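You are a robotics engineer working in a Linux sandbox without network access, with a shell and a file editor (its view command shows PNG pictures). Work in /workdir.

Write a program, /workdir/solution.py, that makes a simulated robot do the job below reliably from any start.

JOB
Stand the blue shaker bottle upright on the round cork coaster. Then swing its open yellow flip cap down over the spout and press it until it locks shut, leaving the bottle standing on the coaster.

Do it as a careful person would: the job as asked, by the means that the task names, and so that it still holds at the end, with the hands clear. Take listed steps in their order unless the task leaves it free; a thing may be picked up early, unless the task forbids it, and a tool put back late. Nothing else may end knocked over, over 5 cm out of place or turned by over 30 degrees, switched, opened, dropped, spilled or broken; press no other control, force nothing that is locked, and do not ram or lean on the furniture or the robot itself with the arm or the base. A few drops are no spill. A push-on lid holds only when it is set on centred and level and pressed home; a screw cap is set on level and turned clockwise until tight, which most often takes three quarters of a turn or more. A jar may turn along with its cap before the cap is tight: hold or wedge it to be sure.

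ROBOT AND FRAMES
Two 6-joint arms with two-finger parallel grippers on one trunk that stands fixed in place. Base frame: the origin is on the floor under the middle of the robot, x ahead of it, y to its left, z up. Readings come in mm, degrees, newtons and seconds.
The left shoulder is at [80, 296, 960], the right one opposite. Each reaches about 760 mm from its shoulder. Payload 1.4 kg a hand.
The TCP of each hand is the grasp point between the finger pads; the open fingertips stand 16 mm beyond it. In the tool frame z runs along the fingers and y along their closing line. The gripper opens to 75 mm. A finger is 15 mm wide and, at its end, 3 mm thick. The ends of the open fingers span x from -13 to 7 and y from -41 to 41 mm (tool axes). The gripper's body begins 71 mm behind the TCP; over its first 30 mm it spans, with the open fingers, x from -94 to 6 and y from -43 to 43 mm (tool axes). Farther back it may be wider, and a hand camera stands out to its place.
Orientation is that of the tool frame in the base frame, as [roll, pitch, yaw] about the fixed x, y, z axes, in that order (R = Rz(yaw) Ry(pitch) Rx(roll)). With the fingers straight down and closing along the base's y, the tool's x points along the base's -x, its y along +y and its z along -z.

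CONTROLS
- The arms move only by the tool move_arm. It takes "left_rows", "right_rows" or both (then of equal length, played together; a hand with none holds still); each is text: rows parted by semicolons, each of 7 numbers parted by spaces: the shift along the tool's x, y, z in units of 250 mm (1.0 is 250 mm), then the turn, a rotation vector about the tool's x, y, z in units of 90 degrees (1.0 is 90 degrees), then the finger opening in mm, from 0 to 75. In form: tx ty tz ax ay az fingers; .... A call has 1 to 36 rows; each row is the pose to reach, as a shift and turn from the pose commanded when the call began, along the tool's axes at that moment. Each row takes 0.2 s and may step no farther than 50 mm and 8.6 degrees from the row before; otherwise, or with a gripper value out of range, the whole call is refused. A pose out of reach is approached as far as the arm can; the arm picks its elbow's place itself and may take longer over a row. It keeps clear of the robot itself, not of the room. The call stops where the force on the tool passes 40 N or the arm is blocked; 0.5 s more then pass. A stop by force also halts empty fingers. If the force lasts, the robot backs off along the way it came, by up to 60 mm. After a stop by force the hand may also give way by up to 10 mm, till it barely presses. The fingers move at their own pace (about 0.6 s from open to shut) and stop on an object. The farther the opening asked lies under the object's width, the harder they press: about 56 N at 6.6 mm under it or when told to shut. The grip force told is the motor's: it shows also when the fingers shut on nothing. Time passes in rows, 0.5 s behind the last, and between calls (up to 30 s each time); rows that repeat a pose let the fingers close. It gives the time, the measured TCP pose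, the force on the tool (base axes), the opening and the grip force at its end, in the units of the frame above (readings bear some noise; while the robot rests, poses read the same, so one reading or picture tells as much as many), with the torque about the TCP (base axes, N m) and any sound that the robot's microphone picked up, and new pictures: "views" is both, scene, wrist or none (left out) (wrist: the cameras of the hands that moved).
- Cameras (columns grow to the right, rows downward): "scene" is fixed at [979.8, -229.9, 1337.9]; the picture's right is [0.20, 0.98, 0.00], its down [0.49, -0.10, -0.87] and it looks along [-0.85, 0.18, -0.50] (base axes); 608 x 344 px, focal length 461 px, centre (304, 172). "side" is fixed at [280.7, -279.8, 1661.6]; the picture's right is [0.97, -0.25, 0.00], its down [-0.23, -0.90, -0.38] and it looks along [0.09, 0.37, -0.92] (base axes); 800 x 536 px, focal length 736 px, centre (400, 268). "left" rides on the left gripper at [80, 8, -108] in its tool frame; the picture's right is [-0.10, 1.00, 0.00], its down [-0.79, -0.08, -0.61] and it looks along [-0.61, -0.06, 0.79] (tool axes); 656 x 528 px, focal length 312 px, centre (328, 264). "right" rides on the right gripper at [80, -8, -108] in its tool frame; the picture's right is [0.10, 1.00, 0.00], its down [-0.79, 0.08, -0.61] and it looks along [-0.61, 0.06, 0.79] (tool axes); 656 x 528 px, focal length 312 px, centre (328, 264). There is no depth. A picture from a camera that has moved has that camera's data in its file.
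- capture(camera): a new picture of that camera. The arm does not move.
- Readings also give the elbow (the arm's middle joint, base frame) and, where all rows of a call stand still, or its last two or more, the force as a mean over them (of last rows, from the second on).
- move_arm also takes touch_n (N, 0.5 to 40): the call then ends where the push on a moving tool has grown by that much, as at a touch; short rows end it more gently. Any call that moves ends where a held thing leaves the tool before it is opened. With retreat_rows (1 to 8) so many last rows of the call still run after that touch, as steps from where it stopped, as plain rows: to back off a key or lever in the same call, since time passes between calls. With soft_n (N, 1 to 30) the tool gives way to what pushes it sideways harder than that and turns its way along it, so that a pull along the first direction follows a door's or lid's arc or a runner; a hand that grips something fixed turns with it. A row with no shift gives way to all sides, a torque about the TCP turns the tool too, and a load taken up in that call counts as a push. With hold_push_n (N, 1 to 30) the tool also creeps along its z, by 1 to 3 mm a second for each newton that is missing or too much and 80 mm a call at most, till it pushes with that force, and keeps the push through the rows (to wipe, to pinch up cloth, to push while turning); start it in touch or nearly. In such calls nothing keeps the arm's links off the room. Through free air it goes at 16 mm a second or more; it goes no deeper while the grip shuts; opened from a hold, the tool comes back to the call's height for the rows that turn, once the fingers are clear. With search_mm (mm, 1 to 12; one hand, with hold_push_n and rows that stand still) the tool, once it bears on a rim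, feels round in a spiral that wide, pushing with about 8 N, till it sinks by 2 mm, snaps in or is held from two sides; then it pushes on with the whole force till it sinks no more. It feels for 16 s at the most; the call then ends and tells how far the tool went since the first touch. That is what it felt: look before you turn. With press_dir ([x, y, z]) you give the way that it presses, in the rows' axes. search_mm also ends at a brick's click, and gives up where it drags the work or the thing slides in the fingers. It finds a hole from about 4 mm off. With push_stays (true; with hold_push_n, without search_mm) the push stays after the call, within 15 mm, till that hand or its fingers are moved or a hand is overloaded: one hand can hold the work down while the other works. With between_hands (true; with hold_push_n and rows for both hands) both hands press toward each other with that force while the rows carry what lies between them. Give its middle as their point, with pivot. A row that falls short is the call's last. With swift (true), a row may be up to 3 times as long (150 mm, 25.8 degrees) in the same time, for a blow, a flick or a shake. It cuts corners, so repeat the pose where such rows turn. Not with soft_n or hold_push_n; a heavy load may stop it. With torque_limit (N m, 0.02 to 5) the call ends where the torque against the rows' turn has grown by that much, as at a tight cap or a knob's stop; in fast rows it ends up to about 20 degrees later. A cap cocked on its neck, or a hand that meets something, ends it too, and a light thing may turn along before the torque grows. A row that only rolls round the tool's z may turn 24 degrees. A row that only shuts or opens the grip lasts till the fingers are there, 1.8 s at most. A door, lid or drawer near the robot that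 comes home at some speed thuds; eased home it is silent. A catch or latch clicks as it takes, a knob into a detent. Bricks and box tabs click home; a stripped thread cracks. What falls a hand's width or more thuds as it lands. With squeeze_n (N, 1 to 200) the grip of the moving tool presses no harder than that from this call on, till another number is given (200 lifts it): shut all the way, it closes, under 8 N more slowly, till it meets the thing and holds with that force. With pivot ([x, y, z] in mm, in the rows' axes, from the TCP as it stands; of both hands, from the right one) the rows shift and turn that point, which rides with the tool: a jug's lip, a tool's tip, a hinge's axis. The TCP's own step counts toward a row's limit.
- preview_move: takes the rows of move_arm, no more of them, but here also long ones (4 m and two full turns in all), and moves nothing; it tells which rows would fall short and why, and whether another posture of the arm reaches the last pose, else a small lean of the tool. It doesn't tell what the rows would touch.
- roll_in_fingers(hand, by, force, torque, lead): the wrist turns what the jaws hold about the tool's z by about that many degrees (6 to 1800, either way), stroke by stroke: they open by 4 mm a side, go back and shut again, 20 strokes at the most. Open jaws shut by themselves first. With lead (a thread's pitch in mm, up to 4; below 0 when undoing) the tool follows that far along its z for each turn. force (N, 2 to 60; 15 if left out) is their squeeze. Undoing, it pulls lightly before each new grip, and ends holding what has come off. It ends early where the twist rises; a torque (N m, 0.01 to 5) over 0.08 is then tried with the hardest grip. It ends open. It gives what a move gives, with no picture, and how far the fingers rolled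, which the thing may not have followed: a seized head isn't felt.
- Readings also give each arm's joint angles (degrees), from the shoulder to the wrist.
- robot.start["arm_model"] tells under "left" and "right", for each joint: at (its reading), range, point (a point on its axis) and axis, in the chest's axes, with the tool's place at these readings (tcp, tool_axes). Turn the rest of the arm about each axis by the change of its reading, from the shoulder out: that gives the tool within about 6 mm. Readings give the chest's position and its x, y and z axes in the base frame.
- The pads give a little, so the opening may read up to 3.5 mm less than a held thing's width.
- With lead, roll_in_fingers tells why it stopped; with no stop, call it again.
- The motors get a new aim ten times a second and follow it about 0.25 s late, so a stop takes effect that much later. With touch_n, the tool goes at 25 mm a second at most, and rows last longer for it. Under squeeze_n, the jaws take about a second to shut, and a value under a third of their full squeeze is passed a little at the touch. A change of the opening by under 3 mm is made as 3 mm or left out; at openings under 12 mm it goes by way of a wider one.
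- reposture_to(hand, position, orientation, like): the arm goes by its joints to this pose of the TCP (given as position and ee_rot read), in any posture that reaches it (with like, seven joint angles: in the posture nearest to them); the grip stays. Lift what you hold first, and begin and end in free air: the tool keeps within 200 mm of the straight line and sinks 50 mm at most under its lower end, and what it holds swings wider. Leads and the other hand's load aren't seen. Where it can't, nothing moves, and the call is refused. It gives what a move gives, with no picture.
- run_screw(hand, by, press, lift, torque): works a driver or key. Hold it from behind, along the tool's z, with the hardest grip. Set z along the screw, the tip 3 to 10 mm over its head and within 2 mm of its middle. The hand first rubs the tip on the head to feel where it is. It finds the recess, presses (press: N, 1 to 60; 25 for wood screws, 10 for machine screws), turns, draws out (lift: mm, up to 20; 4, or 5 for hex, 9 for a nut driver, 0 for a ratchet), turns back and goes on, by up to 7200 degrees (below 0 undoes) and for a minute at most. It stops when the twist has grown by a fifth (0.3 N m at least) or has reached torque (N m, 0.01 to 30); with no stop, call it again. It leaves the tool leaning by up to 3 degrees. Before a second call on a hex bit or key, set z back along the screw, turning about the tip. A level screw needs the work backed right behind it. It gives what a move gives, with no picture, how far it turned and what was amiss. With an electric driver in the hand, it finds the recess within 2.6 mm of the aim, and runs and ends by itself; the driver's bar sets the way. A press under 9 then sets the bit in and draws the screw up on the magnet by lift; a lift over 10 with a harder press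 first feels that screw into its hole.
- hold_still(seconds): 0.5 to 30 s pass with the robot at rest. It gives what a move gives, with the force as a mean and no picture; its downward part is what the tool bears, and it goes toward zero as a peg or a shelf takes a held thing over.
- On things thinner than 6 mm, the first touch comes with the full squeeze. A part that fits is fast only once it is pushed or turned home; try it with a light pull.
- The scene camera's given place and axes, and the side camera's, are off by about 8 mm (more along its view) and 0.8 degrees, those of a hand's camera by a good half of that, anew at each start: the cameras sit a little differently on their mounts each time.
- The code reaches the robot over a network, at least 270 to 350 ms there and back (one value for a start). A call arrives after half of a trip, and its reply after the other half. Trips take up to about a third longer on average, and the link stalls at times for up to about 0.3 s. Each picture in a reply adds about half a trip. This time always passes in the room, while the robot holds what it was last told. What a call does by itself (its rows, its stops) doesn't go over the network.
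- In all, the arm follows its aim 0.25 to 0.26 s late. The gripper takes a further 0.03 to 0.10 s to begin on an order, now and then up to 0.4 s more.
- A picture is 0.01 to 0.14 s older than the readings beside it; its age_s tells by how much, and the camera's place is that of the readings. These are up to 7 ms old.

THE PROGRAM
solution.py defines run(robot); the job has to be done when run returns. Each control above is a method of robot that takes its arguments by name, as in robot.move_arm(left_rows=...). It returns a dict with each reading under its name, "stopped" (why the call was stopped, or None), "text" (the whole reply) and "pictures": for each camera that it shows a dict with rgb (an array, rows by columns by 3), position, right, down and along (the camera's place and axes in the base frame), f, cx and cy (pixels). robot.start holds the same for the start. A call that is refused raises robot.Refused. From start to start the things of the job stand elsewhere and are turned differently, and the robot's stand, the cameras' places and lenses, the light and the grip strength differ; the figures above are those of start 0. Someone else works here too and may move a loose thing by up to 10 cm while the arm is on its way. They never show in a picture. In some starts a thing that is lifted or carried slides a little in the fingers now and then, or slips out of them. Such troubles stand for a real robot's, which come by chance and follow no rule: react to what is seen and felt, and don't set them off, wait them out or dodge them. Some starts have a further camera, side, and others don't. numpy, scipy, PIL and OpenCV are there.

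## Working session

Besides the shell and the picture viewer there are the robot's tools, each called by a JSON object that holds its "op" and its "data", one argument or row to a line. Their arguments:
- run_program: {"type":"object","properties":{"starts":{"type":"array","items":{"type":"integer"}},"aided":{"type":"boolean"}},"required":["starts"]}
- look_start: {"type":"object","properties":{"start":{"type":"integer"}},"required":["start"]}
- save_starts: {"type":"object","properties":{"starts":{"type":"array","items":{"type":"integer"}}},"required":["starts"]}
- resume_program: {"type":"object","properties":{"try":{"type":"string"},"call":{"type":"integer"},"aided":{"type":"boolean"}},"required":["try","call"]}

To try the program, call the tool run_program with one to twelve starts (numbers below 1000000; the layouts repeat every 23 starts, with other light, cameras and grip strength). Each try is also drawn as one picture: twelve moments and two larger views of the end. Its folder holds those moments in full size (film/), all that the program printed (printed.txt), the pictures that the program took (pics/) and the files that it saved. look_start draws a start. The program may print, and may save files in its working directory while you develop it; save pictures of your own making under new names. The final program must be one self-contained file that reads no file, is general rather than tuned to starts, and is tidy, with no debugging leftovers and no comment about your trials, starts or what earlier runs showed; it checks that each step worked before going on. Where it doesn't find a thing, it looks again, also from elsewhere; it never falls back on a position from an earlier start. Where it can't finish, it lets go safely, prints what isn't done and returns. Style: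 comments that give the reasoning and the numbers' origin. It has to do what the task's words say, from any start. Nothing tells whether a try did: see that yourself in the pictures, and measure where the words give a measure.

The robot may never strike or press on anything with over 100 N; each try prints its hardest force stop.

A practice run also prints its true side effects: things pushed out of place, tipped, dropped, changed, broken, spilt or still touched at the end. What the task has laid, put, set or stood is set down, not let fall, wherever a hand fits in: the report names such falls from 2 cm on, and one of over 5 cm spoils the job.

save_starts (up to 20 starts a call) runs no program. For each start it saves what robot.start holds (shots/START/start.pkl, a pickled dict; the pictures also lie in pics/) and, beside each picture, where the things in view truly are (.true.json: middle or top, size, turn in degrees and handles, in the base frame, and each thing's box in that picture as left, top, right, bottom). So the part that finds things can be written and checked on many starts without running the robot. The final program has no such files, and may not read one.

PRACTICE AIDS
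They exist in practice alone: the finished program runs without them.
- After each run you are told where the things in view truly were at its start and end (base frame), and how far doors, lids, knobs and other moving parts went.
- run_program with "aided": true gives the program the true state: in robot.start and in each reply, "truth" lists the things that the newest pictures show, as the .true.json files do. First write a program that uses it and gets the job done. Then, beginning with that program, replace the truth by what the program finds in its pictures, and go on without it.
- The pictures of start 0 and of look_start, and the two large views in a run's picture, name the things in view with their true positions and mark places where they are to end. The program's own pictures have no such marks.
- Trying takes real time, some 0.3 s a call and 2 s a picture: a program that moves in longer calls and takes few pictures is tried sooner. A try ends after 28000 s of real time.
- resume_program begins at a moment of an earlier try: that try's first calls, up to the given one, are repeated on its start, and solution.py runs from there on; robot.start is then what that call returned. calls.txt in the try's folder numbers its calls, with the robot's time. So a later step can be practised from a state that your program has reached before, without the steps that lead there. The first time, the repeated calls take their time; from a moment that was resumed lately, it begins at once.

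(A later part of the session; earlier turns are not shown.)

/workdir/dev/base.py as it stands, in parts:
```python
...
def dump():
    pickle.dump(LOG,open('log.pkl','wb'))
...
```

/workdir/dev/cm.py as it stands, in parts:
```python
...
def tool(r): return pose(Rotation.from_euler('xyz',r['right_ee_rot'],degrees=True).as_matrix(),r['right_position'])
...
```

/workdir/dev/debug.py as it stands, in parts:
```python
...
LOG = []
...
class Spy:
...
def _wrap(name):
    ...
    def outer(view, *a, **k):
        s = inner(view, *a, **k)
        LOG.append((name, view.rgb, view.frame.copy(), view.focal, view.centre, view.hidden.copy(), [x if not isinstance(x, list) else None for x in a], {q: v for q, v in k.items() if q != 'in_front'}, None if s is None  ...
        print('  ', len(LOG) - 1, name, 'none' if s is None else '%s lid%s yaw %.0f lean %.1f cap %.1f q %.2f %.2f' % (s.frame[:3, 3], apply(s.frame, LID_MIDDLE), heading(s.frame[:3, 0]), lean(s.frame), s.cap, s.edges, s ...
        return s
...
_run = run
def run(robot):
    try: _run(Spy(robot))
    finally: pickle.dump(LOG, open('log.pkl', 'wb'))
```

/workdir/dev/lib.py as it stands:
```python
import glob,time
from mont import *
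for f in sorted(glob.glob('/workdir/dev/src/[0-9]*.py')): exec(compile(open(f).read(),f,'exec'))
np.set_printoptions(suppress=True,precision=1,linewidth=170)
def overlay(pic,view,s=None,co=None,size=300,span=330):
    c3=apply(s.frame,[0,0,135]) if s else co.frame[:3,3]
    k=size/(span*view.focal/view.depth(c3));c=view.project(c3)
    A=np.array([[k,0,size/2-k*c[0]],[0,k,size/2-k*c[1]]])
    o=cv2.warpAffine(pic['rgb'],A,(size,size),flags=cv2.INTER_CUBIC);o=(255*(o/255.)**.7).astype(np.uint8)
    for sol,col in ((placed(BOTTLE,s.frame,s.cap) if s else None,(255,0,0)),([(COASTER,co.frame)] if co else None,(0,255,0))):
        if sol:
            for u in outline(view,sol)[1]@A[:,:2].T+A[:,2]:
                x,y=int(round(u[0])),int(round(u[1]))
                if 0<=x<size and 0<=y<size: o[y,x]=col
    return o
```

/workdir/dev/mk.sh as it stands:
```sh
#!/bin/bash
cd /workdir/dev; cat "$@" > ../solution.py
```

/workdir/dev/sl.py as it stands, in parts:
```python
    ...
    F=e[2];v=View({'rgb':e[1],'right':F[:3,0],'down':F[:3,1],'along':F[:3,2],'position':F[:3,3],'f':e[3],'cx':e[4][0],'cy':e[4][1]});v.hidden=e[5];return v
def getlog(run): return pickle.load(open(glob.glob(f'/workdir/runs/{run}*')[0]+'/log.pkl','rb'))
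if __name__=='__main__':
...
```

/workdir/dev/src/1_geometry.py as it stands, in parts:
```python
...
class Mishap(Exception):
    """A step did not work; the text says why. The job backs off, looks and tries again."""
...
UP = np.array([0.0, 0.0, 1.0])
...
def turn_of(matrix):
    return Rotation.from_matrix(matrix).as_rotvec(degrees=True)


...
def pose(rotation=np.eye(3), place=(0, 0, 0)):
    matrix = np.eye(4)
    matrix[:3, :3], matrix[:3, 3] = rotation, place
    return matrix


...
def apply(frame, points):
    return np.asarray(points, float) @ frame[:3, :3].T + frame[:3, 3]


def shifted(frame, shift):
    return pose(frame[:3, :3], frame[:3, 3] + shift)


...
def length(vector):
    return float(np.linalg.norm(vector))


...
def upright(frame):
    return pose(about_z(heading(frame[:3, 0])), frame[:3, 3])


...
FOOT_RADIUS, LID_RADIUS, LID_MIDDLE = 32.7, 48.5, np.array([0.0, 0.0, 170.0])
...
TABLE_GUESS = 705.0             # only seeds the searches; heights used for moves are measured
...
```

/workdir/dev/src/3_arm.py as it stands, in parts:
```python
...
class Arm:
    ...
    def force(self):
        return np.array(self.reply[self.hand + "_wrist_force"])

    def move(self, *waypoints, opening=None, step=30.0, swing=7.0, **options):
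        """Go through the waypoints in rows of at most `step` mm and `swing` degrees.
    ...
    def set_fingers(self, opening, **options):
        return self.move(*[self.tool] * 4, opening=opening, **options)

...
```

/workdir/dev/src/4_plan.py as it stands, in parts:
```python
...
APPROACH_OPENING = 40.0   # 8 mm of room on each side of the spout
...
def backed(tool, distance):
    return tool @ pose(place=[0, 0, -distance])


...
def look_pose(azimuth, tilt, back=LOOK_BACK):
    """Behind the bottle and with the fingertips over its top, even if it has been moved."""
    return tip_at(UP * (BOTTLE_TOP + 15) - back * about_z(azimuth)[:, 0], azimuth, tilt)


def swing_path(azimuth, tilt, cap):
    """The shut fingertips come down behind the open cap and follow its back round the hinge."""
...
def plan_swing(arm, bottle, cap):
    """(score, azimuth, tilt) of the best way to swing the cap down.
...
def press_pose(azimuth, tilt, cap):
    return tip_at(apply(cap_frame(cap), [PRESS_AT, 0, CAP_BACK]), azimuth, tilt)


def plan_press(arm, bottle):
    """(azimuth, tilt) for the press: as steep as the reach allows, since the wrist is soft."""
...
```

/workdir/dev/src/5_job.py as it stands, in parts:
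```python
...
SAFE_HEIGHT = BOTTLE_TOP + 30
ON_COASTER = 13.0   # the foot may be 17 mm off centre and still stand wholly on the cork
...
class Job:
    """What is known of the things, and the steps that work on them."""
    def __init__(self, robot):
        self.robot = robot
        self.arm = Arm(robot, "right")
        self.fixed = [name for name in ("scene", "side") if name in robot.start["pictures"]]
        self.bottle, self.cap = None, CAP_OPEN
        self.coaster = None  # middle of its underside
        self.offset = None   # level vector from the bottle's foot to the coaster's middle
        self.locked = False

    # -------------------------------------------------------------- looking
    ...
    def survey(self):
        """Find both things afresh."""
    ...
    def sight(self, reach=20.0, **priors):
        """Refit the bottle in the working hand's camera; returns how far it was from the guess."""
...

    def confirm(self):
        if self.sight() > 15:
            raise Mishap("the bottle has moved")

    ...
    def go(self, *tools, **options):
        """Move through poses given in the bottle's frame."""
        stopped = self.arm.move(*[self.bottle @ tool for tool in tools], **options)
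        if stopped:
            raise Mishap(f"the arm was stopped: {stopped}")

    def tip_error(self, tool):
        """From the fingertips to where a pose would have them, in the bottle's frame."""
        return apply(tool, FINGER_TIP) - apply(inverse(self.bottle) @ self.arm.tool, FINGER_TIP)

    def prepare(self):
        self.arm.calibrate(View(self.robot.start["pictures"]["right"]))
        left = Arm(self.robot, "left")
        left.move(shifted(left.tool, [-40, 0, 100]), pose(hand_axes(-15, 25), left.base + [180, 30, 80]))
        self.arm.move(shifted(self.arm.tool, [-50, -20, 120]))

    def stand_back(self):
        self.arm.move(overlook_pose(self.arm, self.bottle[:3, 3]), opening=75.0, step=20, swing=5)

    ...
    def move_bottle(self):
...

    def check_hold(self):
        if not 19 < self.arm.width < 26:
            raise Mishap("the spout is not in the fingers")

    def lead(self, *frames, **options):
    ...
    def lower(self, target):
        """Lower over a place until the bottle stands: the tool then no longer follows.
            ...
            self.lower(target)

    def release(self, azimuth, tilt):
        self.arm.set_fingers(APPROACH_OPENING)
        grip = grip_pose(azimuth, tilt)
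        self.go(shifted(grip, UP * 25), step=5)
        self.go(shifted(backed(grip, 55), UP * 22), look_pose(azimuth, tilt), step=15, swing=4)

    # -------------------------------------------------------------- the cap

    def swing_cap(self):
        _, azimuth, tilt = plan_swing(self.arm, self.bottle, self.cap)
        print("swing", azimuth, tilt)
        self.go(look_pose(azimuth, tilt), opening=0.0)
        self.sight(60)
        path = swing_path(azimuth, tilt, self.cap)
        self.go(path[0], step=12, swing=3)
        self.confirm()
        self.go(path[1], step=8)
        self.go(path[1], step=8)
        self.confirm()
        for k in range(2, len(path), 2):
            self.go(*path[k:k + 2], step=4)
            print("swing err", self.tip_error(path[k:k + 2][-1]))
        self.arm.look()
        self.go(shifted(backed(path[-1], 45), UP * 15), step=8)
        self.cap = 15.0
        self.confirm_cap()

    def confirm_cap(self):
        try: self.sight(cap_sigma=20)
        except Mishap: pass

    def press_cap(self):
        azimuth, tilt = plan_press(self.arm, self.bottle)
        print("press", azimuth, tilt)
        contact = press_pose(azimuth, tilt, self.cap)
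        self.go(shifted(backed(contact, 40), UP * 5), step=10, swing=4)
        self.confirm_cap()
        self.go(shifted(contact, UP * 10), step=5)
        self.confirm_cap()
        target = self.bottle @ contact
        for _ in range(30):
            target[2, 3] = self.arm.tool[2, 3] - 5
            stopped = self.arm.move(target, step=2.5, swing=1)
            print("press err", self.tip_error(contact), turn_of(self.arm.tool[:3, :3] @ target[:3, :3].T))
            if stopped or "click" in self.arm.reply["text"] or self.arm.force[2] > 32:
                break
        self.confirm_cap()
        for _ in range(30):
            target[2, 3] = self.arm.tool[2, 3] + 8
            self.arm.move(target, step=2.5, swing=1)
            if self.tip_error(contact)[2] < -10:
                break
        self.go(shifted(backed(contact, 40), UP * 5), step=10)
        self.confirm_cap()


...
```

View /workdir/dev/m.png

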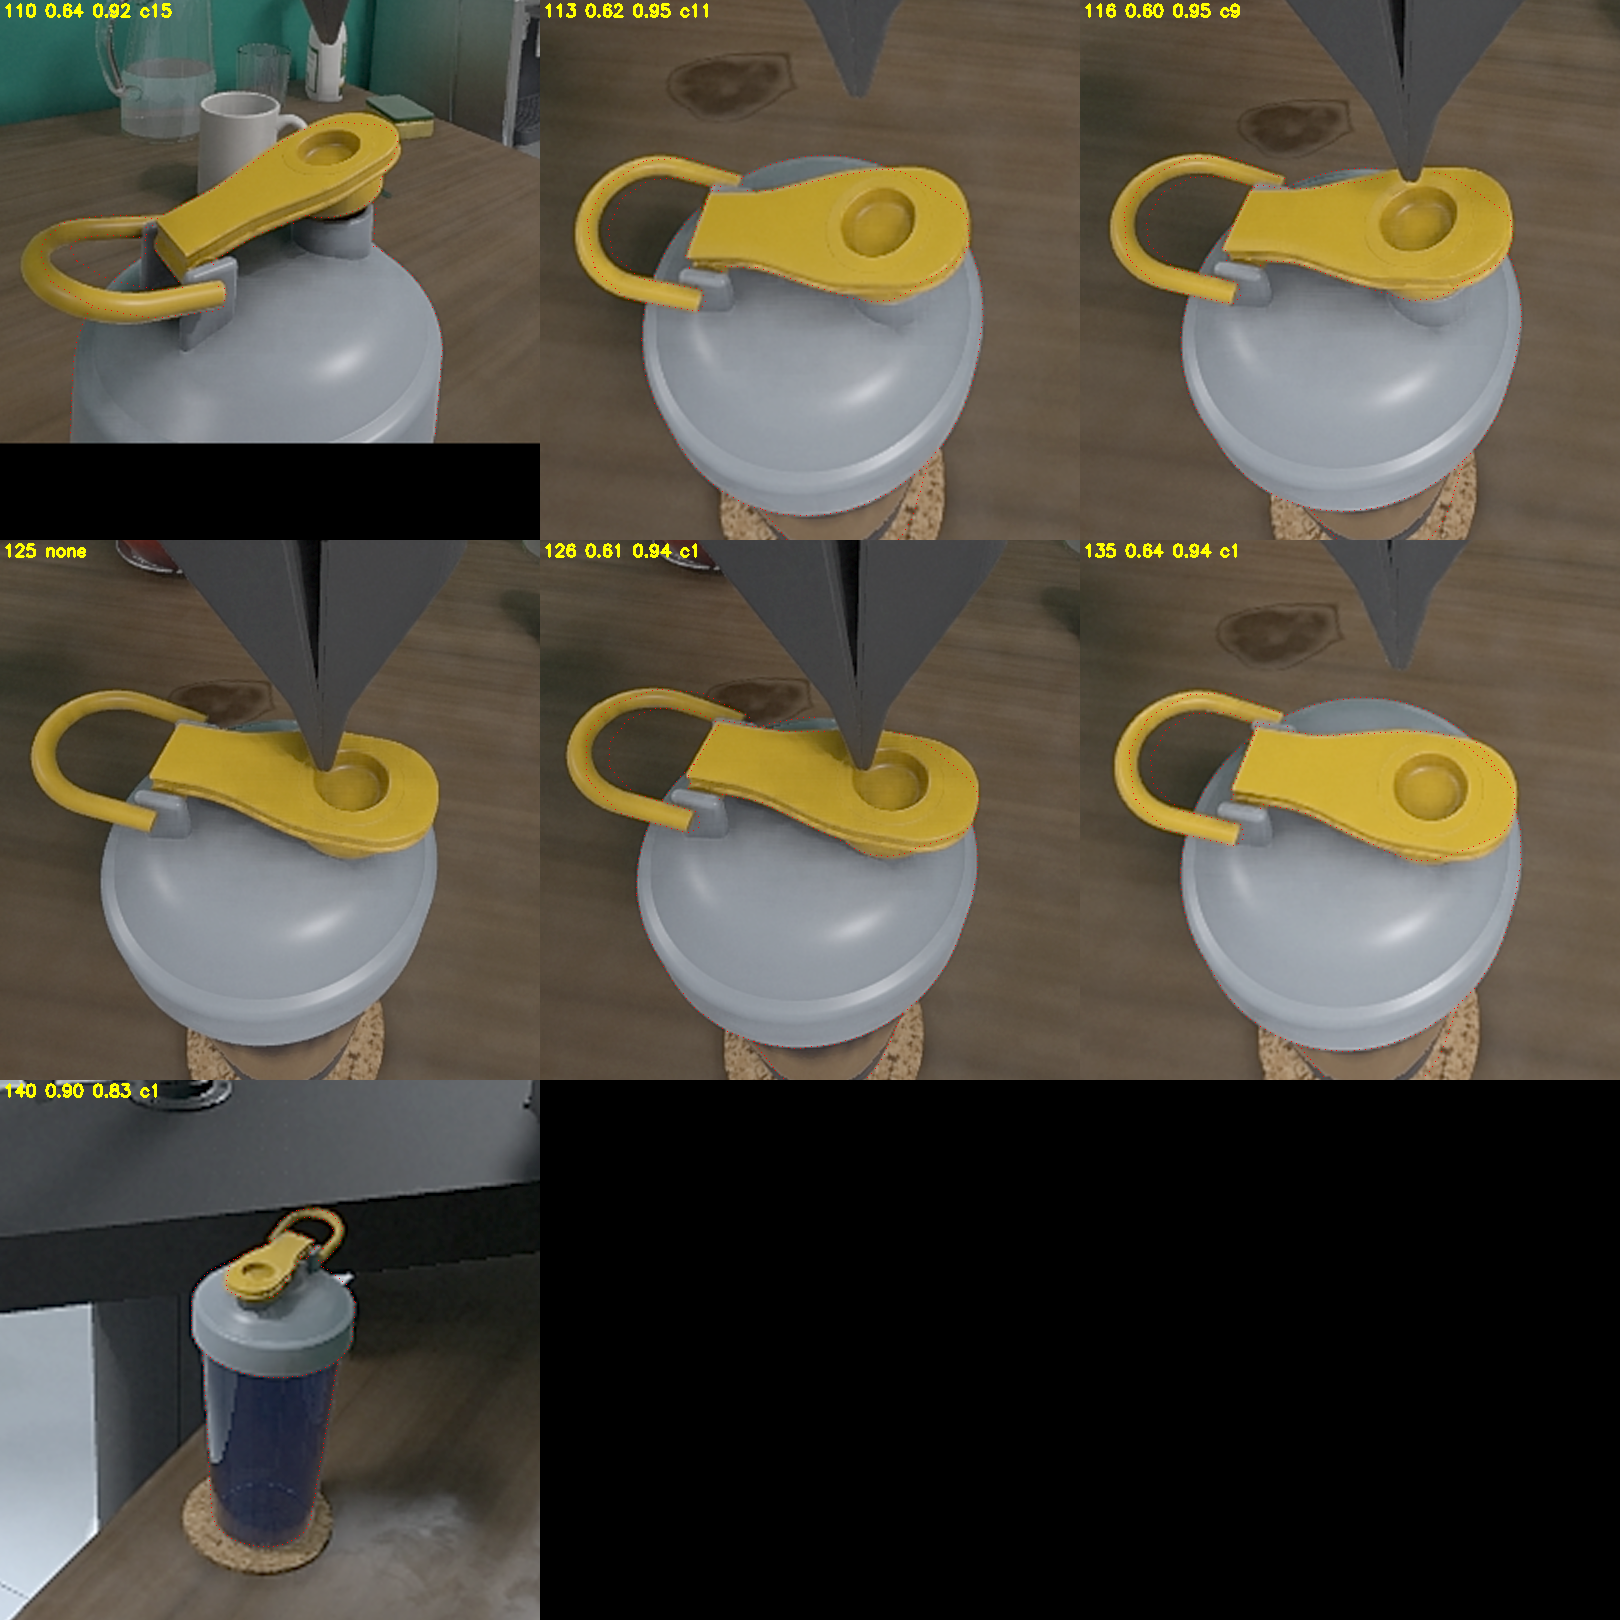

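```bash
cd /workdir/dev; export OMP_NUM_THREADS=1
python - <<'E'
from sl import *
L=getlog('009')
for e in L:
    if e[0]=='move_arm' and e[1] in (84,85): print([k for k in e[3]],e[3].get('heard'))
E
python - <<'E'
p='src/5_job.py';s=open(p).read()
i=s.index("    # -------------------------------------------------------------- the cap")
s=s[:i]+'''    # -------------------------------------------------------------- the cap

    def swing_cap(self):
        _, azimuth, tilt = plan_swing(self.arm, self.bottle, self.cap)
        print("swing", azimuth, tilt)
        self.go(look_pose(azimuth, tilt), opening=0.0)
        self.sight(60)
        path = swing_path(azimuth, tilt, self.cap)
        self.go(path[0], path[1], step=8, swing=3)
        self.confirm()
        for first in range(2, len(path), 3):
            self.go(*path[first:first + 3], step=4)
            print("swing err", self.tip_error(path[first:first + 3][-1]))
        self.go(shifted(backed(path[-1], 45), UP * 15), step=8)
        self.cap = 15.0
        self.confirm(cap_sigma=20)

    def press_cap(self):
        azimuth, tilt = plan_press(self.arm, self.bottle)
        print("press", azimuth, tilt)
        contact = press_pose(azimuth, tilt, self.cap)
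        clear = shifted(backed(contact, 40), UP * 5)
        self.go(clear, opening=0.0, step=10, swing=4)
        self.sight(40)
        self.go(shifted(contact, UP * 10), step=5)
        self.confirm()
        target = self.bottle @ contact
        for _ in range(30):
            target[2, 3] = self.arm.tool[2, 3] - 5
            stopped = self.arm.move(target, step=2.5, swing=1)
            print("press err", self.tip_error(contact), turn_of(self.arm.tool[:3, :3] @ target[:3, :3].T))
            self.locked = "click" in self.arm.reply["text"]
            if stopped or self.locked or self.arm.force[2] > 32:
                break
        self.cap = 0.0 if self.locked else 7.0
        for _ in range(30):
            target[2, 3] = self.arm.tool[2, 3] + 8
            self.arm.move(target, step=4, swing=1)
            if self.tip_error(contact)[2] < 0:
                break
        self.go(clear, step=10)
        self.confirm(cap_sigma=20)

    def let_go(self):
        """Set down what is held and draw the hand out the way it came."""
        if self.in_hand is not None and self.holds():
            try:
                self.lower(upright(self.bottle))
            except Mishap:
                pass
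            self.arm.set_fingers(APPROACH_OPENING)
        self.in_hand = None
        missing = TABLE_GUESS + SAFE_HEIGHT - self.arm.tool[2, 3]
        if missing > 15:
            out = shifted(backed(self.arm.tool, min(missing, 60)), UP * 15)
            self.arm.move(out, pose(out[:3, :3], [*out[:2, 3], TABLE_GUESS + SAFE_HEIGHT]), step=8)


def run(robot):
    job = Job(robot)
    job.prepare()
    for _ in range(8):
        try:
            job.survey()
            if length(job.offset) > ON_COASTER:
                job.move_bottle()
            elif job.cap > 25:
                job.swing_cap()
                job.press_cap()
            elif not job.locked:
                job.press_cap()
            else:
                print("DONE")
                return
        except Mishap as mishap:
            print("MISHAP", mishap)
            job.let_go()
        job.stand_back()
'''
s=s.replace('''    def confirm(self):
        if self.sight() > 15:''','''    def confirm(self, **priors):
        if self.sight(**priors) > 15:''')
s=s.replace('''    def check_hold(self):
        if not 19 < self.arm.width < 26:
            raise Mishap("the spout is not in the fingers")
''','''    def holds(self):
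        return 19 < self.arm.width < 26

    def check_hold(self):
        if not self.holds():
            raise Mishap("the spout is not in the fingers")
''')
s=s.replace("        self.locked = False\n","        self.in_hand = None  # the bottle in the tool frame, while it is held\n        self.locked = False\n")
s=s.replace('''        self.arm.set_fingers(APPROACH_OPENING)
        grip =''','''        self.arm.set_fingers(APPROACH_OPENING)
        self.in_hand = None
        grip =''')
open(p,'w').write(s)
p='debug.py';s=open(p).read()
s=s.replace("""    try: _run(Spy(robot))
    finally: pickle.dump(LOG, open('log.pkl', 'wb'))""","""    import builtins
    global print
    out = open('trace.txt', 'w')
    def print(*a):
        builtins.print(*a, file=out, flush=True)
        if a and isinstance(a[0], str) and a[0][:1].isupper(): builtins.print(*a)
    try: _run(Spy(robot))
    finally: pickle.dump(LOG, open('log.pkl', 'wb'))""")
s=s.replace("'%s lid%s yaw %.0f lean %.1f cap %.1f q %.2f %.2f' % (s.frame[:3, 3], apply(s.frame, LID_MIDDLE), heading","'%s yaw %.0f lean %.1f cap %.1f q %.2f %.2f' % (s.frame[:3, 3], heading")
open(p,'w').write(s)
E
./mk.sh src/[1-5]*.py debug.py
```

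```text
['stopped', 'text', 'clock', 'left_position', 'left_ee_rot', 'left_wrist_force', 'left_ft_torque', 'left_gripper_width', 'left_grip_force', 'left_joint angles', 'left_elbow', 'right_position', 'right_ee_rot', 'right_wrist_force', 'right_ft_torque', 'right_gripper_width', 'right_grip_force', 'right_joint angles', 'right_elbow', "right joints allow a turn about the tool's z of", 'chest position', 'chest axes', 'truth', 'pictures'] None
['stopped', 'text', 'clock', 'left_position', 'left_ee_rot', 'left_wrist_force', 'left_ft_torque', 'left_gripper_width', 'left_grip_force', 'left_joint angles', 'left_elbow', 'right_position', 'right_ee_rot', 'right_wrist_force', 'right_ft_torque', 'right_gripper_width', 'right_grip_force', 'right_joint angles', 'right_elbow', "right joints allow a turn about the tool's z of", 'chest position', 'chest axes', 'heard', 'truth', 'pictures'] click
```

{"op": "run_program", "data": {
  "starts": [1,2,5,8,14,21],
  "aided": true
}}

```text
start 1: the program ran to its end; ended at 57 s after 34 calls; force stops 0; side effects: none; picture: runs/010_start1/film.png
truly, at the start (base frame, mm): shaker bottle middle [616.0, -98.0, 789.0], turned 109.0 degrees; coaster middle [355.0, -51.0, 708.0], turned 158.0 degrees; flip cap middle [571.0, -114.0, 930.0], turned to 120.0 degrees (shut 0.0, open 140.0); carry loop middle [573.0, -113.0, 907.0], turned to 80.0 degrees (shut 0.0, open 95.0); pothos in a red pot middle [547.0, 389.0, 884.0], turned -45.0 degrees; shaker lid middle [616.0, -98.0, 881.0], turned 109.0 degrees; first walnut drawer middle [175.0, 223.0, 622.0], slid to 0.0 (shut 0.0, open 270.0); plant saucer middle [555.0, 400.0, 714.0], turned -45.0 degrees; second walnut drawer middle [610.0, -213.0, 622.0],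 slid to 0.0 (shut 0.0, open 270.0); dark cloth middle [394.0, 602.0, 721.0], its own corners [[365.0, 601.0, 706.0], [369.0, 525.0, 721.0], [510.0, 566.0, 706.0], [407.0, 672.0, 706.0]], 37% lying open
truly, at the end (base frame, mm): shaker bottle middle [616.0, -98.0, 789.0], turned 109.0 degrees; coaster middle [355.0, -51.0, 708.0], turned 158.0 degrees; flip cap middle [571.0, -114.0, 930.0], turned to 120.0 degrees (shut 0.0, open 140.0); carry loop middle [573.0, -113.0, 907.0], turned to 80.0 degrees (shut 0.0, open 95.0); shaker lid middle [616.0, -98.0, 881.0], turned 109.0 degrees; pothos in a red pot middle [547.0, 389.0, 884.0], turned -45.0 degrees; dark cloth middle [394.0, 602.0, 721.0], its own corners [[365.0, 601.0, 706.0], [369.0, 525.0, 721.0], [510.0, 566.0, 706.0], [407.0, 672.0, 706.0]], 37% lying open
truly, parts that move: flip cap turns from 0 (shut) to 140 (open) degrees: 120 at the start, 120 to 120 on the way, 120 at the end; carry loop turns from 0 (shut) to 95 (open) degrees: 80 at the start, 80 to 80 on the way, 80 at the end; first walnut drawer slides from 0 (shut) to 270 (open) mm: 0 at the start, 0 to 0 on the way, 0 at the end; second walnut drawer slides from 0 (shut) to 270 (open) mm: 0 at the start, 0 to 0 on the way, 0 at the end
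MISHAP the arm cannot reach both the bottle and the coaster
MISHAP the arm cannot reach both the bottle and the coaster
MISHAP the arm cannot reach both the bottle and the coaster
MISHAP the arm cannot reach both the bottle and the coaster
MISHAP the arm cannot reach both the bottle and the coaster
MISHAP the arm cannot reach both the bottle and the coaster
MISHAP the arm cannot reach both the bottle and the coaster
MISHAP the arm cannot reach both the bottle and the coaster

start 2: the program ran to its end; ended at 274 s after 135 calls; force stops 0; side effects: none; picture: runs/010_start2/film.png
truly, at the start (base frame, mm): shaker bottle middle [704.0, -129.0, 789.0], turned -59.0 degrees; coaster middle [371.0, 120.0, 708.0], turned 84.0 degrees; flip cap middle [745.0, -104.0, 930.0], turned to 120.0 degrees (shut 0.0, open 140.0); pothos in a red pot middle [512.0, 425.0, 884.0], turned -45.0 degrees; plant saucer middle [520.0, 435.0, 714.0], turned -45.0 degrees; first walnut drawer middle [139.0, 258.0, 622.0], slid to 0.0 (shut 0.0, open 270.0); second walnut drawer middle [575.0, -177.0, 622.0], slid to 0.0 (shut 0.0, open 270.0); shaker lid middle [704.0, -129.0, 881.0], turned -59.0 degrees; dark cloth middle [358.0, 637.0, 721.0], its own corners [[330.0, 637.0, 706.0], [334.0, 561.0, 721.0], [474.0, 602.0, 706.0], [372.0, 707.0, 706.0]], 37% lying open; carry loop middle [743.0, -105.0, 907.0], turned to 80.0 degrees (shut 0.0, open 95.0)
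truly, at the end (base frame, mm): shaker bottle middle [374.0, 128.0, 795.0], turned 38.0 degrees; coaster middle [371.0, 121.0, 708.0], turned 84.0 degrees; flip cap middle [381.0, 119.0, 913.0], turned to -0.0 degrees (shut 0.0, open 140.0); shaker lid middle [374.0, 128.0, 887.0], turned 38.0 degrees; carry loop middle [346.0, 164.0, 912.0], turned to 80.7 degrees (shut 0.0, open 95.0); pothos in a red pot middle [512.0, 425.0, 884.0], turned -45.0 degrees; first walnut drawer middle [139.0, 258.0, 622.0], slid to 0.0 (shut 0.0, open 270.0); plant saucer middle [520.0, 435.0, 714.0], turned -45.0 degrees
truly, parts that move: flip cap turns from 0 (shut) to 140 (open) degrees: 120 at the start, -0 to 120.9 on the way, -0 at the end; first walnut drawer slides from 0 (shut) to 270 (open) mm: 0 at the start, 0 to 0 on the way, 0 at the end; second walnut drawer slides from 0 (shut) to 270 (open) mm: 0 at the start, 0 to 0 on the way, 0 at the end; carry loop turns from 0 (shut) to 95 (open) degrees: 80 at the start, 80 to 80.7 on the way, 80.7 at the end; spray bottle trigger turns from 0 (shut) to 20 (open) degrees: -0 at the start, -0 to -0 on the way, -0 at the end
MISHAP the bottle is not where it was
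MISHAP the bottle is not where it was
MISHAP the bottle is not where it was
MISHAP the bottle is not where it was
DONE

start 5: the program ran to its end; ended at 171 s after 97 calls; force stops 0; side effects: none; picture: runs/010_start5/film.png
truly, at the start (base frame, mm): shaker bottle middle [583.0, -17.0, 789.0], turned 42.0 degrees; coaster middle [450.0, 165.0, 708.0], turned -4.0 degrees; flip cap middle [551.0, 18.0, 930.0], turned to 120.0 degrees (shut 0.0, open 140.0); pothos in a red pot middle [547.0, 460.0, 884.0], turned -45.0 degrees; shaker lid middle [583.0, -17.0, 881.0], turned 42.0 degrees; plant saucer middle [555.0, 470.0, 714.0], turned -45.0 degrees; carry loop middle [552.0, 17.0, 907.0], turned to 80.0 degrees (shut 0.0, open 95.0); second walnut drawer middle [610.0, -142.0, 622.0], slid to 0.0 (shut 0.0, open 270.0); dark cloth middle [394.0, 672.0, 721.0], its own corners [[365.0, 672.0, 706.0], [369.0, 596.0, 721.0], [510.0, 637.0, 706.0], [407.0, 742.0, 706.0]], 37% lying open
truly, at the end (base frame, mm): shaker bottle middle [438.0, 166.0, 795.0], turned 71.0 degrees; coaster middle [450.0, 164.0, 708.0], turned -4.0 degrees; flip cap middle [449.0, 162.0, 913.0], turned to -0.0 degrees (shut 0.0, open 140.0); carry loop middle [395.0, 181.0, 912.0], turned to 80.8 degrees (shut 0.0, open 95.0); shaker lid middle [438.0, 166.0, 887.0], turned 71.0 degrees; pothos in a red pot middle [547.0, 460.0, 884.0], turned -45.0 degrees
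truly, parts that move: flip cap turns from 0 (shut) to 140 (open) degrees: 120 at the start, -0 to 120.8 on the way, -0 at the end; carry loop turns from 0 (shut) to 95 (open) degrees: 80 at the start, 80 to 80.8 on the way, 80.8 at the end; second walnut drawer slides from 0 (shut) to 270 (open) mm: 0 at the start, 0 to 0 on the way, 0 at the end; first walnut drawer slides from 0 (shut) to 270 (open) mm: 0 at the start, 0 to 0 on the way, 0 at the end
DONE

start 8: the program ran to its end; ended at 217 s after 114 calls; force stops 0; side effects: none; picture: runs/010_start8/film.png
truly, at the start (base frame, mm): shaker bottle middle [581.0, -108.0, 789.0], turned 51.0 degrees; coaster middle [568.0, 39.0, 708.0], turned 139.0 degrees; flip cap middle [544.0, -78.0, 930.0], turned to 120.0 degrees (shut 0.0, open 140.0); shaker lid middle [581.0, -108.0, 881.0], turned 51.0 degrees; carry loop middle [545.0, -79.0, 907.0], turned to 80.0 degrees (shut 0.0, open 95.0); pothos in a red pot middle [547.0, 389.0, 884.0], turned -45.0 degrees; first walnut drawer middle [175.0, 223.0, 622.0], slid to 0.0 (shut 0.0, open 270.0); plant saucer middle [555.0, 400.0, 714.0], turned -45.0 degrees; second walnut drawer middle [610.0, -213.0, 622.0], slid to 0.0 (shut 0.0, open 270.0); dark cloth middle [394.0, 602.0, 721.0], its own corners [[365.0, 601.0, 706.0], [369.0, 525.0, 721.0], [510.0, 566.0, 706.0], [407.0, 672.0, 706.0]], 37% lying open
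truly, at the end (base frame, mm): shaker bottle middle [574.0, 43.0, 795.0], turned 58.0 degrees; coaster middle [569.0, 39.0, 708.0], turned 139.0 degrees; flip cap middle [583.0, 37.0, 913.0], turned to -0.0 degrees (shut 0.0, open 140.0); carry loop middle [535.0, 67.0, 912.0], turned to 80.9 degrees (shut 0.0, open 95.0); shaker lid middle [574.0, 43.0, 887.0], turned 58.0 degrees; pothos in a red pot middle [547.0, 389.0, 884.0], turned -45.0 degrees; dark cloth middle [394.0, 602.0, 721.0], its own corners [[365.0, 601.0, 706.0], [369.0, 525.0, 721.0], [510.0, 566.0, 706.0], [407.0, 672.0, 706.0]], 37% lying open
truly, parts that move: flip cap turns from 0 (shut) to 140 (open) degrees: 120 at the start, -0 to 120.8 on the way, -0 at the end; carry loop turns from 0 (shut) to 95 (open) degrees: 80 at the start, 80 to 80.9 on the way, 80.9 at the end; first walnut drawer slides from 0 (shut) to 270 (open) mm: 0 at the start, 0 to 0 on the way, 0 at the end; second walnut drawer slides from 0 (shut) to 270 (open) mm: 0 at the start, 0 to 0 on the way, 0 at the end
MISHAP the bottle is not where it was
MISHAP the bottle has moved
DONE

start 14: the program ran to its end; ended at 344 s after 190 calls; force stops 0; side effects: none; picture: runs/010_start14/film.png
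truly, at the start (base frame, mm): shaker bottle middle [713.0, -72.0, 789.0], turned -154.0 degrees; coaster middle [507.0, 35.0, 708.0], turned -108.0 degrees; flip cap middle [734.0, -115.0, 930.0], turned to 120.0 degrees (shut 0.0, open 140.0); pothos in a red pot middle [547.0, 460.0, 884.0], turned -45.0 degrees; plant saucer middle [555.0, 470.0, 714.0], turned -45.0 degrees; second walnut drawer middle [610.0, -142.0, 622.0], slid to 0.0 (shut 0.0, open 270.0); carry loop middle [733.0, -113.0, 907.0], turned to 80.0 degrees (shut 0.0, open 95.0); shaker lid middle [713.0, -72.0, 881.0], turned -154.0 degrees; dark cloth middle [394.0, 672.0, 721.0], its own corners [[365.0, 672.0, 706.0], [369.0, 596.0, 721.0], [510.0, 637.0, 706.0], [407.0, 742.0, 706.0]], 37% lying open
truly, at the end (base frame, mm): shaker bottle middle [515.0, 34.0, 795.0], turned -162.0 degrees; coaster middle [508.0, 35.0, 708.0], turned -109.0 degrees; flip cap middle [512.0, 45.0, 913.0], turned to -0.0 degrees (shut 0.0, open 140.0); carry loop middle [529.0, -9.0, 912.0], turned to 82.0 degrees (shut 0.0, open 95.0); shaker lid middle [515.0, 34.0, 887.0], turned -162.0 degrees; pothos in a red pot middle [547.0, 460.0, 884.0], turned -45.0 degrees
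truly, parts that move: flip cap turns from 0 (shut) to 140 (open) degrees: 120 at the start, -0 to 123.2 on the way, -0 at the end; second walnut drawer slides from 0 (shut) to 270 (open) mm: 0 at the start, 0 to 0 on the way, 0 at the end; carry loop turns from 0 (shut) to 95 (open) degrees: 80 at the start, 80 to 82 on the way, 82 at the end; first walnut drawer slides from 0 (shut) to 270 (open) mm: 0 at the start, 0 to 0 on the way, 0 at the end; spray bottle trigger turns from 0 (shut) to 20 (open) degrees: -0 at the start, -0 to -0 on the way, -0 at the end
DONE

start 21: the program ran to its end; ended at 174 s after 90 calls; force stops 0; side effects: none; picture: runs/010_start21/film.png
truly, at the start (base frame, mm): shaker bottle middle [646.0, -133.0, 789.0], turned 51.0 degrees; coaster middle [366.0, 206.0, 708.0], turned 54.0 degrees; flip cap middle [609.0, -103.0, 930.0], turned to 120.0 degrees (shut 0.0, open 140.0); pothos in a red pot middle [476.0, 460.0, 884.0], turned -45.0 degrees; carry loop middle [611.0, -104.0, 907.0], turned to 80.0 degrees (shut 0.0, open 95.0); shaker lid middle [646.0, -133.0, 881.0], turned 51.0 degrees; plant saucer middle [484.0, 470.0, 714.0], turned -45.0 degrees; second walnut drawer middle [540.0, -142.0, 622.0], slid to 0.0 (shut 0.0, open 270.0); mug middle [735.0, 71.0, 752.0], turned -85.0 degrees
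truly, at the end (base frame, mm): shaker bottle middle [364.0, 212.0, 795.0], turned 87.0 degrees; coaster middle [365.0, 206.0, 708.0], turned 54.0 degrees; flip cap middle [375.0, 212.0, 913.0], turned to -0.0 degrees (shut 0.0, open 140.0); carry loop middle [318.0, 215.0, 912.0], turned to 80.8 degrees (shut 0.0, open 95.0); shaker lid middle [364.0, 212.0, 887.0], turned 87.0 degrees; pothos in a red pot middle [476.0, 460.0, 884.0], turned -45.0 degrees; plant saucer middle [484.0, 470.0, 714.0], turned -45.0 degrees
truly, parts that move: flip cap turns from 0 (shut) to 140 (open) degrees: 120 at the start, -0 to 120.9 on the way, -0 at the end; carry loop turns from 0 (shut) to 95 (open) degrees: 80 at the start, 80 to 80.8 on the way, 80.8 at the end; second walnut drawer slides from 0 (shut) to 270 (open) mm: 0 at the start, 0 to 0 on the way, 0 at the end; first walnut drawer slides from 0 (shut) to 270 (open) mm: 0 at the start, 0 to 0 on the way, 0 at the end; spray bottle trigger turns from 0 (shut) to 20 (open) degrees: -0 at the start, -0 to -0 on the way, -0 at the end
DONE
```

```bash
cd /workdir/dev; export OMP_NUM_THREADS=1; for s in 2 8; do echo == $s; grep -B4 MISHAP ../runs/010_start$s/trace.txt | cut -c1-150; done; echo; for s in 2 5 8 14 21; do echo == $s;  grep -E "^(survey|plan|hover|down|gripped|offsets|swing [-0-9]|press [-0-9])|click" ../runs/010_start$s/trace.txt | cut -c1-170 | sed 's/array//g'; done
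```

```text
== 2
hover [-3.3 -0.9 14.2]
#16 t34 r p[ 682.3 -143.5  909.7] F[-5.3 -2.  -0.1] w40.0    B[704, -129, 789] tilt0 yaw-59 L[704, -129, 881] cap120 C[371, 120, 708]
   30 find_bottle none
   31 find_bottle none
MISHAP the bottle is not where it was
--
plan 150 55 315
#25 t58 r p[ 633.2 -140.3  945.8] F[-6.2 -0.9 -1. ] w40.0    B[704, -129, 789] tilt0 yaw-59 L[704, -129, 881] cap120 C[371, 120, 708]
   50 find_bottle none
   51 find_bottle none
MISHAP the bottle is not where it was
--
hover [ 4.6  1.6 -2.2]
#38 t86 r p[ 685.2 -142.8  919.8] F[0.8 0.7 0.6] w40.0    B[704, -129, 789] tilt0 yaw-59 L[704, -129, 881] cap120 C[371, 120, 708]
   76 find_bottle none
   77 find_bottle none
MISHAP the bottle is not where it was
--
plan 150 55 315
#47 t108 r p[ 635.2 -141.6  946.1] F[-6.6 -1.4 -1.2] w40.0    B[704, -129, 789] tilt0 yaw-59 L[704, -129, 881] cap120 C[371, 120, 708]
   96 find_bottle none
   97 find_bottle none
MISHAP the bottle is not where it was
== 8
swing 45 60
#49 t95 r p[ 438.4    6.7 1024.4] F[ 0.2 -2.2  1.5] w0.0    B[571, 40, 795] tilt0 yaw58 L[571, 41, 887] cap120.6 C[568, 39, 708]
   84 find_bottle none
   85 find_bottle none
MISHAP the bottle is not where it was
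--
#55 t107 r p[ 438.6    3.6 1028.6] F[ 0.6 -1.3  1.6] w0.0    B[571, 40, 795] tilt0 yaw58 L[571, 41, 887] cap120.6 C[568, 39, 708]
   101 find_bottle [567.1  57.8 723.6] yaw -32 lean 4.8 cap 117.5 q 0.60 0.86
#57 t113 r p[466.8  87.3 962.1] F[-0.1 -0.4  2.2] w0.0    B[571, 40, 795] tilt0 yaw58 L[571, 41, 887] cap120.6 C[568, 39, 708]
   104 find_bottle [562.9  62.3 711.2] yaw -33 lean 4.7 cap 119.1 q 0.70 0.87
MISHAP the bottle has moved

== 2
survey [ 698.8 -135.7  709.6] [372.6 120.1 695.7] [-331.4  254.5   -0. ] [([-331.4,  254.5,   -6.2])]
plan 130 65 315
hover [ 4.9  2.7 -1.1]
hover [ 3.6 -1.2  1.7]
hover [-3.3 -0.9 14.2]
survey [ 698.3 -129.4  702.8] [368.8 121.2 702.9] [-330.2  257.    -0. ] [([-328.4,  258.9,   -6.1]), ([-331.2,  256. ,   -6.2])]
plan 150 55 315
survey [ 698.1 -129.6  703.2] [368.8 120.7 703.5] [-329.7  256.9   -0. ] [([-328.3,  258.5,   -6.1]), ([-330.4,  256. ,   -6.2])]
plan 140 55 315
hover [ 4.6  1.6 -2.2]
survey [ 699.3 -128.7  702.2] [368.8 121.  703.1] [-331.4  256.1   -0. ] [([-328.5,  258.8,   -6.1]), ([-333.1,  254.6,   -6.2])]
plan 150 55 315
survey [ 698.7 -129.5  702.7] [368.7 120.8 703.3] [-330.3  256.8   -0. ] [([-328.2,  258.3,   -6.1]), ([-331.9,  255.9,   -6.2])]
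plan 130 65 315
hover [ 2.5  2.9 -1. ]
hover [ 2.3 -0.1  5.9]
down [-2.4 -2.2 -0.3]
gripped [-0.1 -1.7 -0.5]
offsets [([  2.7,   2.5, -22.4])]
offsets [([-3. , -4.5, -6. ])]
survey [369.2 127.6 710.5] [363.4 129.5 697.4] [-3.4 -3.9 -0. ] [([-3.9, -3. , -6.1]), ([-2.7, -3.7, -6.1])]
swing 75 60
press 103.02825771025124 30
#122 t254 r p[386.3 108.4 933. ] F[ 0.1 -0.9  6.8] w0.0  heard: click  B[375, 128, 795] tilt0 yaw38 L[375, 128, 887] cap-0 C[371, 121, 708]
survey [368.9 120.  721.9] [363.6 129.9 697.1] [-5.2 -7.4 -0. ] [([-4.5, -4.5, -6.1]), ([ -6.9, -11. ,  -6.3])]
== 5
survey [571.4 -12.  700.4] [439.8 166.4 691.2] [-134.5  184.4   -0. ] [([-138.3,  184.7,   -6.1]), ([-131.5,  185.5,   -6.2])]
plan 100 55 345
hover [-1.  -1.9 -1.3]
down [-3.6 -0.1 -1.5]
down [-3.9 -0.2 -1.3]
down [-3.6 -0.4 -1.1]
down [-2.8 -0.6 -1.1]
down [-1.6 -0.1 -1. ]
gripped [-0.9 -0.1 -1.1]
offsets []
offsets []
survey [431.7 169.5 711.7] [440.8 170.4 702.5] [ 9.2 -0.5 -0. ] [([ 8.9, -0.3, -6.2]), ([10. , -1. , -6.1]), ([ 8.6, -0.6, -6.1])]
swing 45 50
press 74.09518289232048 45
#82 t148 r p[452.5 158.5 935.8] F[-0.5 -0.6  5.5] w0.0  heard: click  B[439, 167, 795] tilt0 yaw72 L[439, 167, 887] cap-0 C[451, 164, 708]
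survey [433.  164.  713.8] [441.  168.6 702.8] [ 8.2  2.2 -0. ] [([ 8.6,  0.5, -6.2]), ([ 7.9,  2.3, -6.2]), ([ 9.1,  4.3, -6.2])]
== 8
survey [ 591.  -113.6  714.8] [581.2  37.8 704.9] [-20.1 154.6   0. ] [([-10.1, 159.1,  -6.3]), ([-22.8, 152. ,  -6.2])]
plan 90 55 330
hover [-1.5  0.8 -0.7]
down [-2.3  1.6 -3.4]
down [-3.5 -2.3 -1.4]
down [-4.7  1.  -1.6]
down [-3.3  4.5 -1.2]
down [-1.2  3.4 -1.6]
gripped [-0.4 -0.1 -1.5]
offsets [([-27.1,  12.1, -21.9])]
offsets []
survey [574.6  39.8 721. ] [569.6  37.5 713.2] [-4.  -1.6 -0. ] [([-0.9, -2.4, -6. ]), ([-13.6,  -4.8,  -5.5])]
swing 45 60
survey [573.4  37.9 728.3] [570.4  36.7 712.9] [-3.7 -1.9 -0. ] [([-1.5, -1.5, -6. ]), ([-13.6,  -7. ,  -6.3])]
swing 45 60
survey [573.9  35.  713.1] [570.2  36.5 712.2] [-3.3  1.8 -0. ] [([-1.4, -1.6, -6. ]), ([-1.7,  7. , -5.7])]
swing 45 50
press 68.9835996013737 45
#98 t192 r p[576.3  27.4 933. ] F[0.3 0.9 7.3] w0.0  heard: click  B[574, 43, 795] tilt0 yaw58 L[575, 43, 887] cap-0 C[569, 39, 708]
survey [581.1  38.2 726. ] [569.4  38.1 715.3] [-11.5   0.   -0. ] [([-13. ,   3.8,  -6. ]), ([-16. ,  -7.2,  -5.8])]
== 14
survey [696.7 -70.4 690. ] [506.2  29.9 716.5] [-209.3  106.1   -0. ] [([-208.8,   99.9,   -6.4]), ([-209. ,  112.3,   -5.6])]
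plan 270 65 105
hover [-0.3  2.9 -4.2]
down [ 0.2 -1.6 -0.8]
gripped [-1.7  0.5 -1.2]
offsets [([ -8. ,  23.5, -22.3])]
offsets [([-4.2, -9. , -6.1])]
offsets [([ 4.5, -5.5, -6.2])]
survey [506.7  25.9 718.1] [499.7  44.5 719.2] [-7.  13.5 -0. ] [([-5.8, 12.6, -6. ]), ([-8.9, 13.8, -5.4])]
plan 270 55 105
hover [-2.2 -0.1 -0.4]
down [-5.1 -4.2 -4.7]
down [-4.4 -2.8 -1.5]
down [-2.8  2.4 -1. ]
down [-1.4  1.2 -1.2]
gripped [-1.3  0.4 -1.3]
offsets [([ -5.1,   7.1, -26.6])]
offsets [([  6. , -11.5,  -6.1])]
offsets [([-10.5,  -3. ,  -6.1])]
survey [502.3  35.  718.1] [497.6  32.3 720.5] [-7.9  1.9 -0. ] [([-9.4,  1.5, -6.1]), ([-5.3,  4.7, -5.8])]
swing -30 50
press -73.14994116587114 40
#175 t319 r p[500.6  50.3 936.1] F[-0.7 -0.2  7.3] w0.0  heard: click  B[517, 36, 795] tilt0 yaw-163 L[517, 37, 887] cap-0 C[508, 36, 708]
survey [504.3  37.4 716.5] [496.6  33.2 719.6] [-8.6  2.9 -0. ] [([-10.1,   2.9,  -6.1]), ([-6.4,  4.9, -5.9])]
== 21
survey [ 651.7 -138.   726.3] [370.8 211.2 715.4] [-286.4  351.6   -0. ] [([-284.9,  358.1,   -6.2]), ([-287. ,  347.8,   -6.7])]
plan 90 55 0
hover [-3.2 -0.2 -2.3]
down [-2.4  1.2 -1.7]
gripped [-2.7 -0.  -1. ]
offsets [([ -6.5,  18.9, -24.5])]
offsets []
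survey [364.3 239.4 727.4] [363.3 240.9 716.4] [-1.  -0.5 -0. ] [([ 1.7, -6. , -6.1]), ([-2.3,  0.3, -6.2])]
swing 45 60
press 64.91299146974863 45
#75 t151 r p[372.5 217.6 948.3] F[1.4 2.1 7.5] w0.0  heard: click  B[365, 213, 795] tilt0 yaw87 L[365, 213, 887] cap-0 C[366, 206, 708]
survey [360.8 243.1 725.4] [363.  240.8 715.8] [ 2.2 -5.3 -0. ] [([ 1.8, -4.7, -6.1]), ([ 2.6, -5.1, -6.3])]
```

```bash
cd /workdir/dev; export OMP_NUM_THREADS=1; python sl.py 010_start2 16,19,22,25,30,47,50,76 400; cp m.png m1.png;  python sl.py 010_start8 84,101,104,$(grep -A0 "find_bottle none" ../runs/010_start8/trace.txt | awk '{print $1}' | head -5 | paste -sd,) 400; python -c "
import cv2,numpy as np
a,b=cv2.imread('m1.png'),cv2.imread('m.png');cv2.imwrite('m.png',np.vstack([a,b]))"
```

```text
Traceback (most recent call last):
  File "/workdir/dev/sl.py", line 9, in <module>
    idx=[int(i) for i in sys.argv[2].split(',')] if len(sys.argv)>2 and sys.argv[2]!='all' else range(len(L))
         ~~~^^^
ValueError: invalid literal for int() with base 10: '--'
```

View /workdir/dev/m.png

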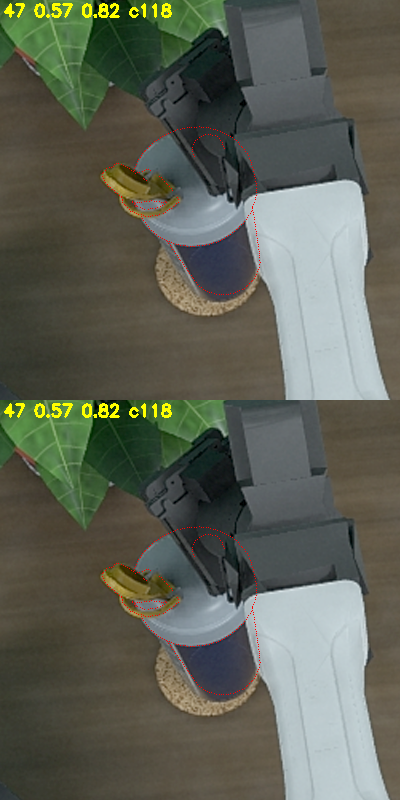

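```bash
cd /workdir/dev; export OMP_NUM_THREADS=1; sed -i "s|glob.glob(f'/workdir/runs/{run}\*')\[0\]|sorted(glob.glob(f'/workdir/runs/{run}*'))[0]|" sl.py; python sl.py 010_start2 16,19,22,25,30,47,50,76 400; cp m.png m1.png;  python sl.py 010_start8 84,101,104,$(grep "find_bottle none" ../runs/010_start8/trace.txt | awk '{print $1}' | head -5 | paste -sd,) 400; python -c "
import cv2,numpy as np
a,b=cv2.imread('m1.png'),cv2.imread('m.png');cv2.imwrite('m.png',np.vstack([a,b]))"
```

```text
(no output)
```

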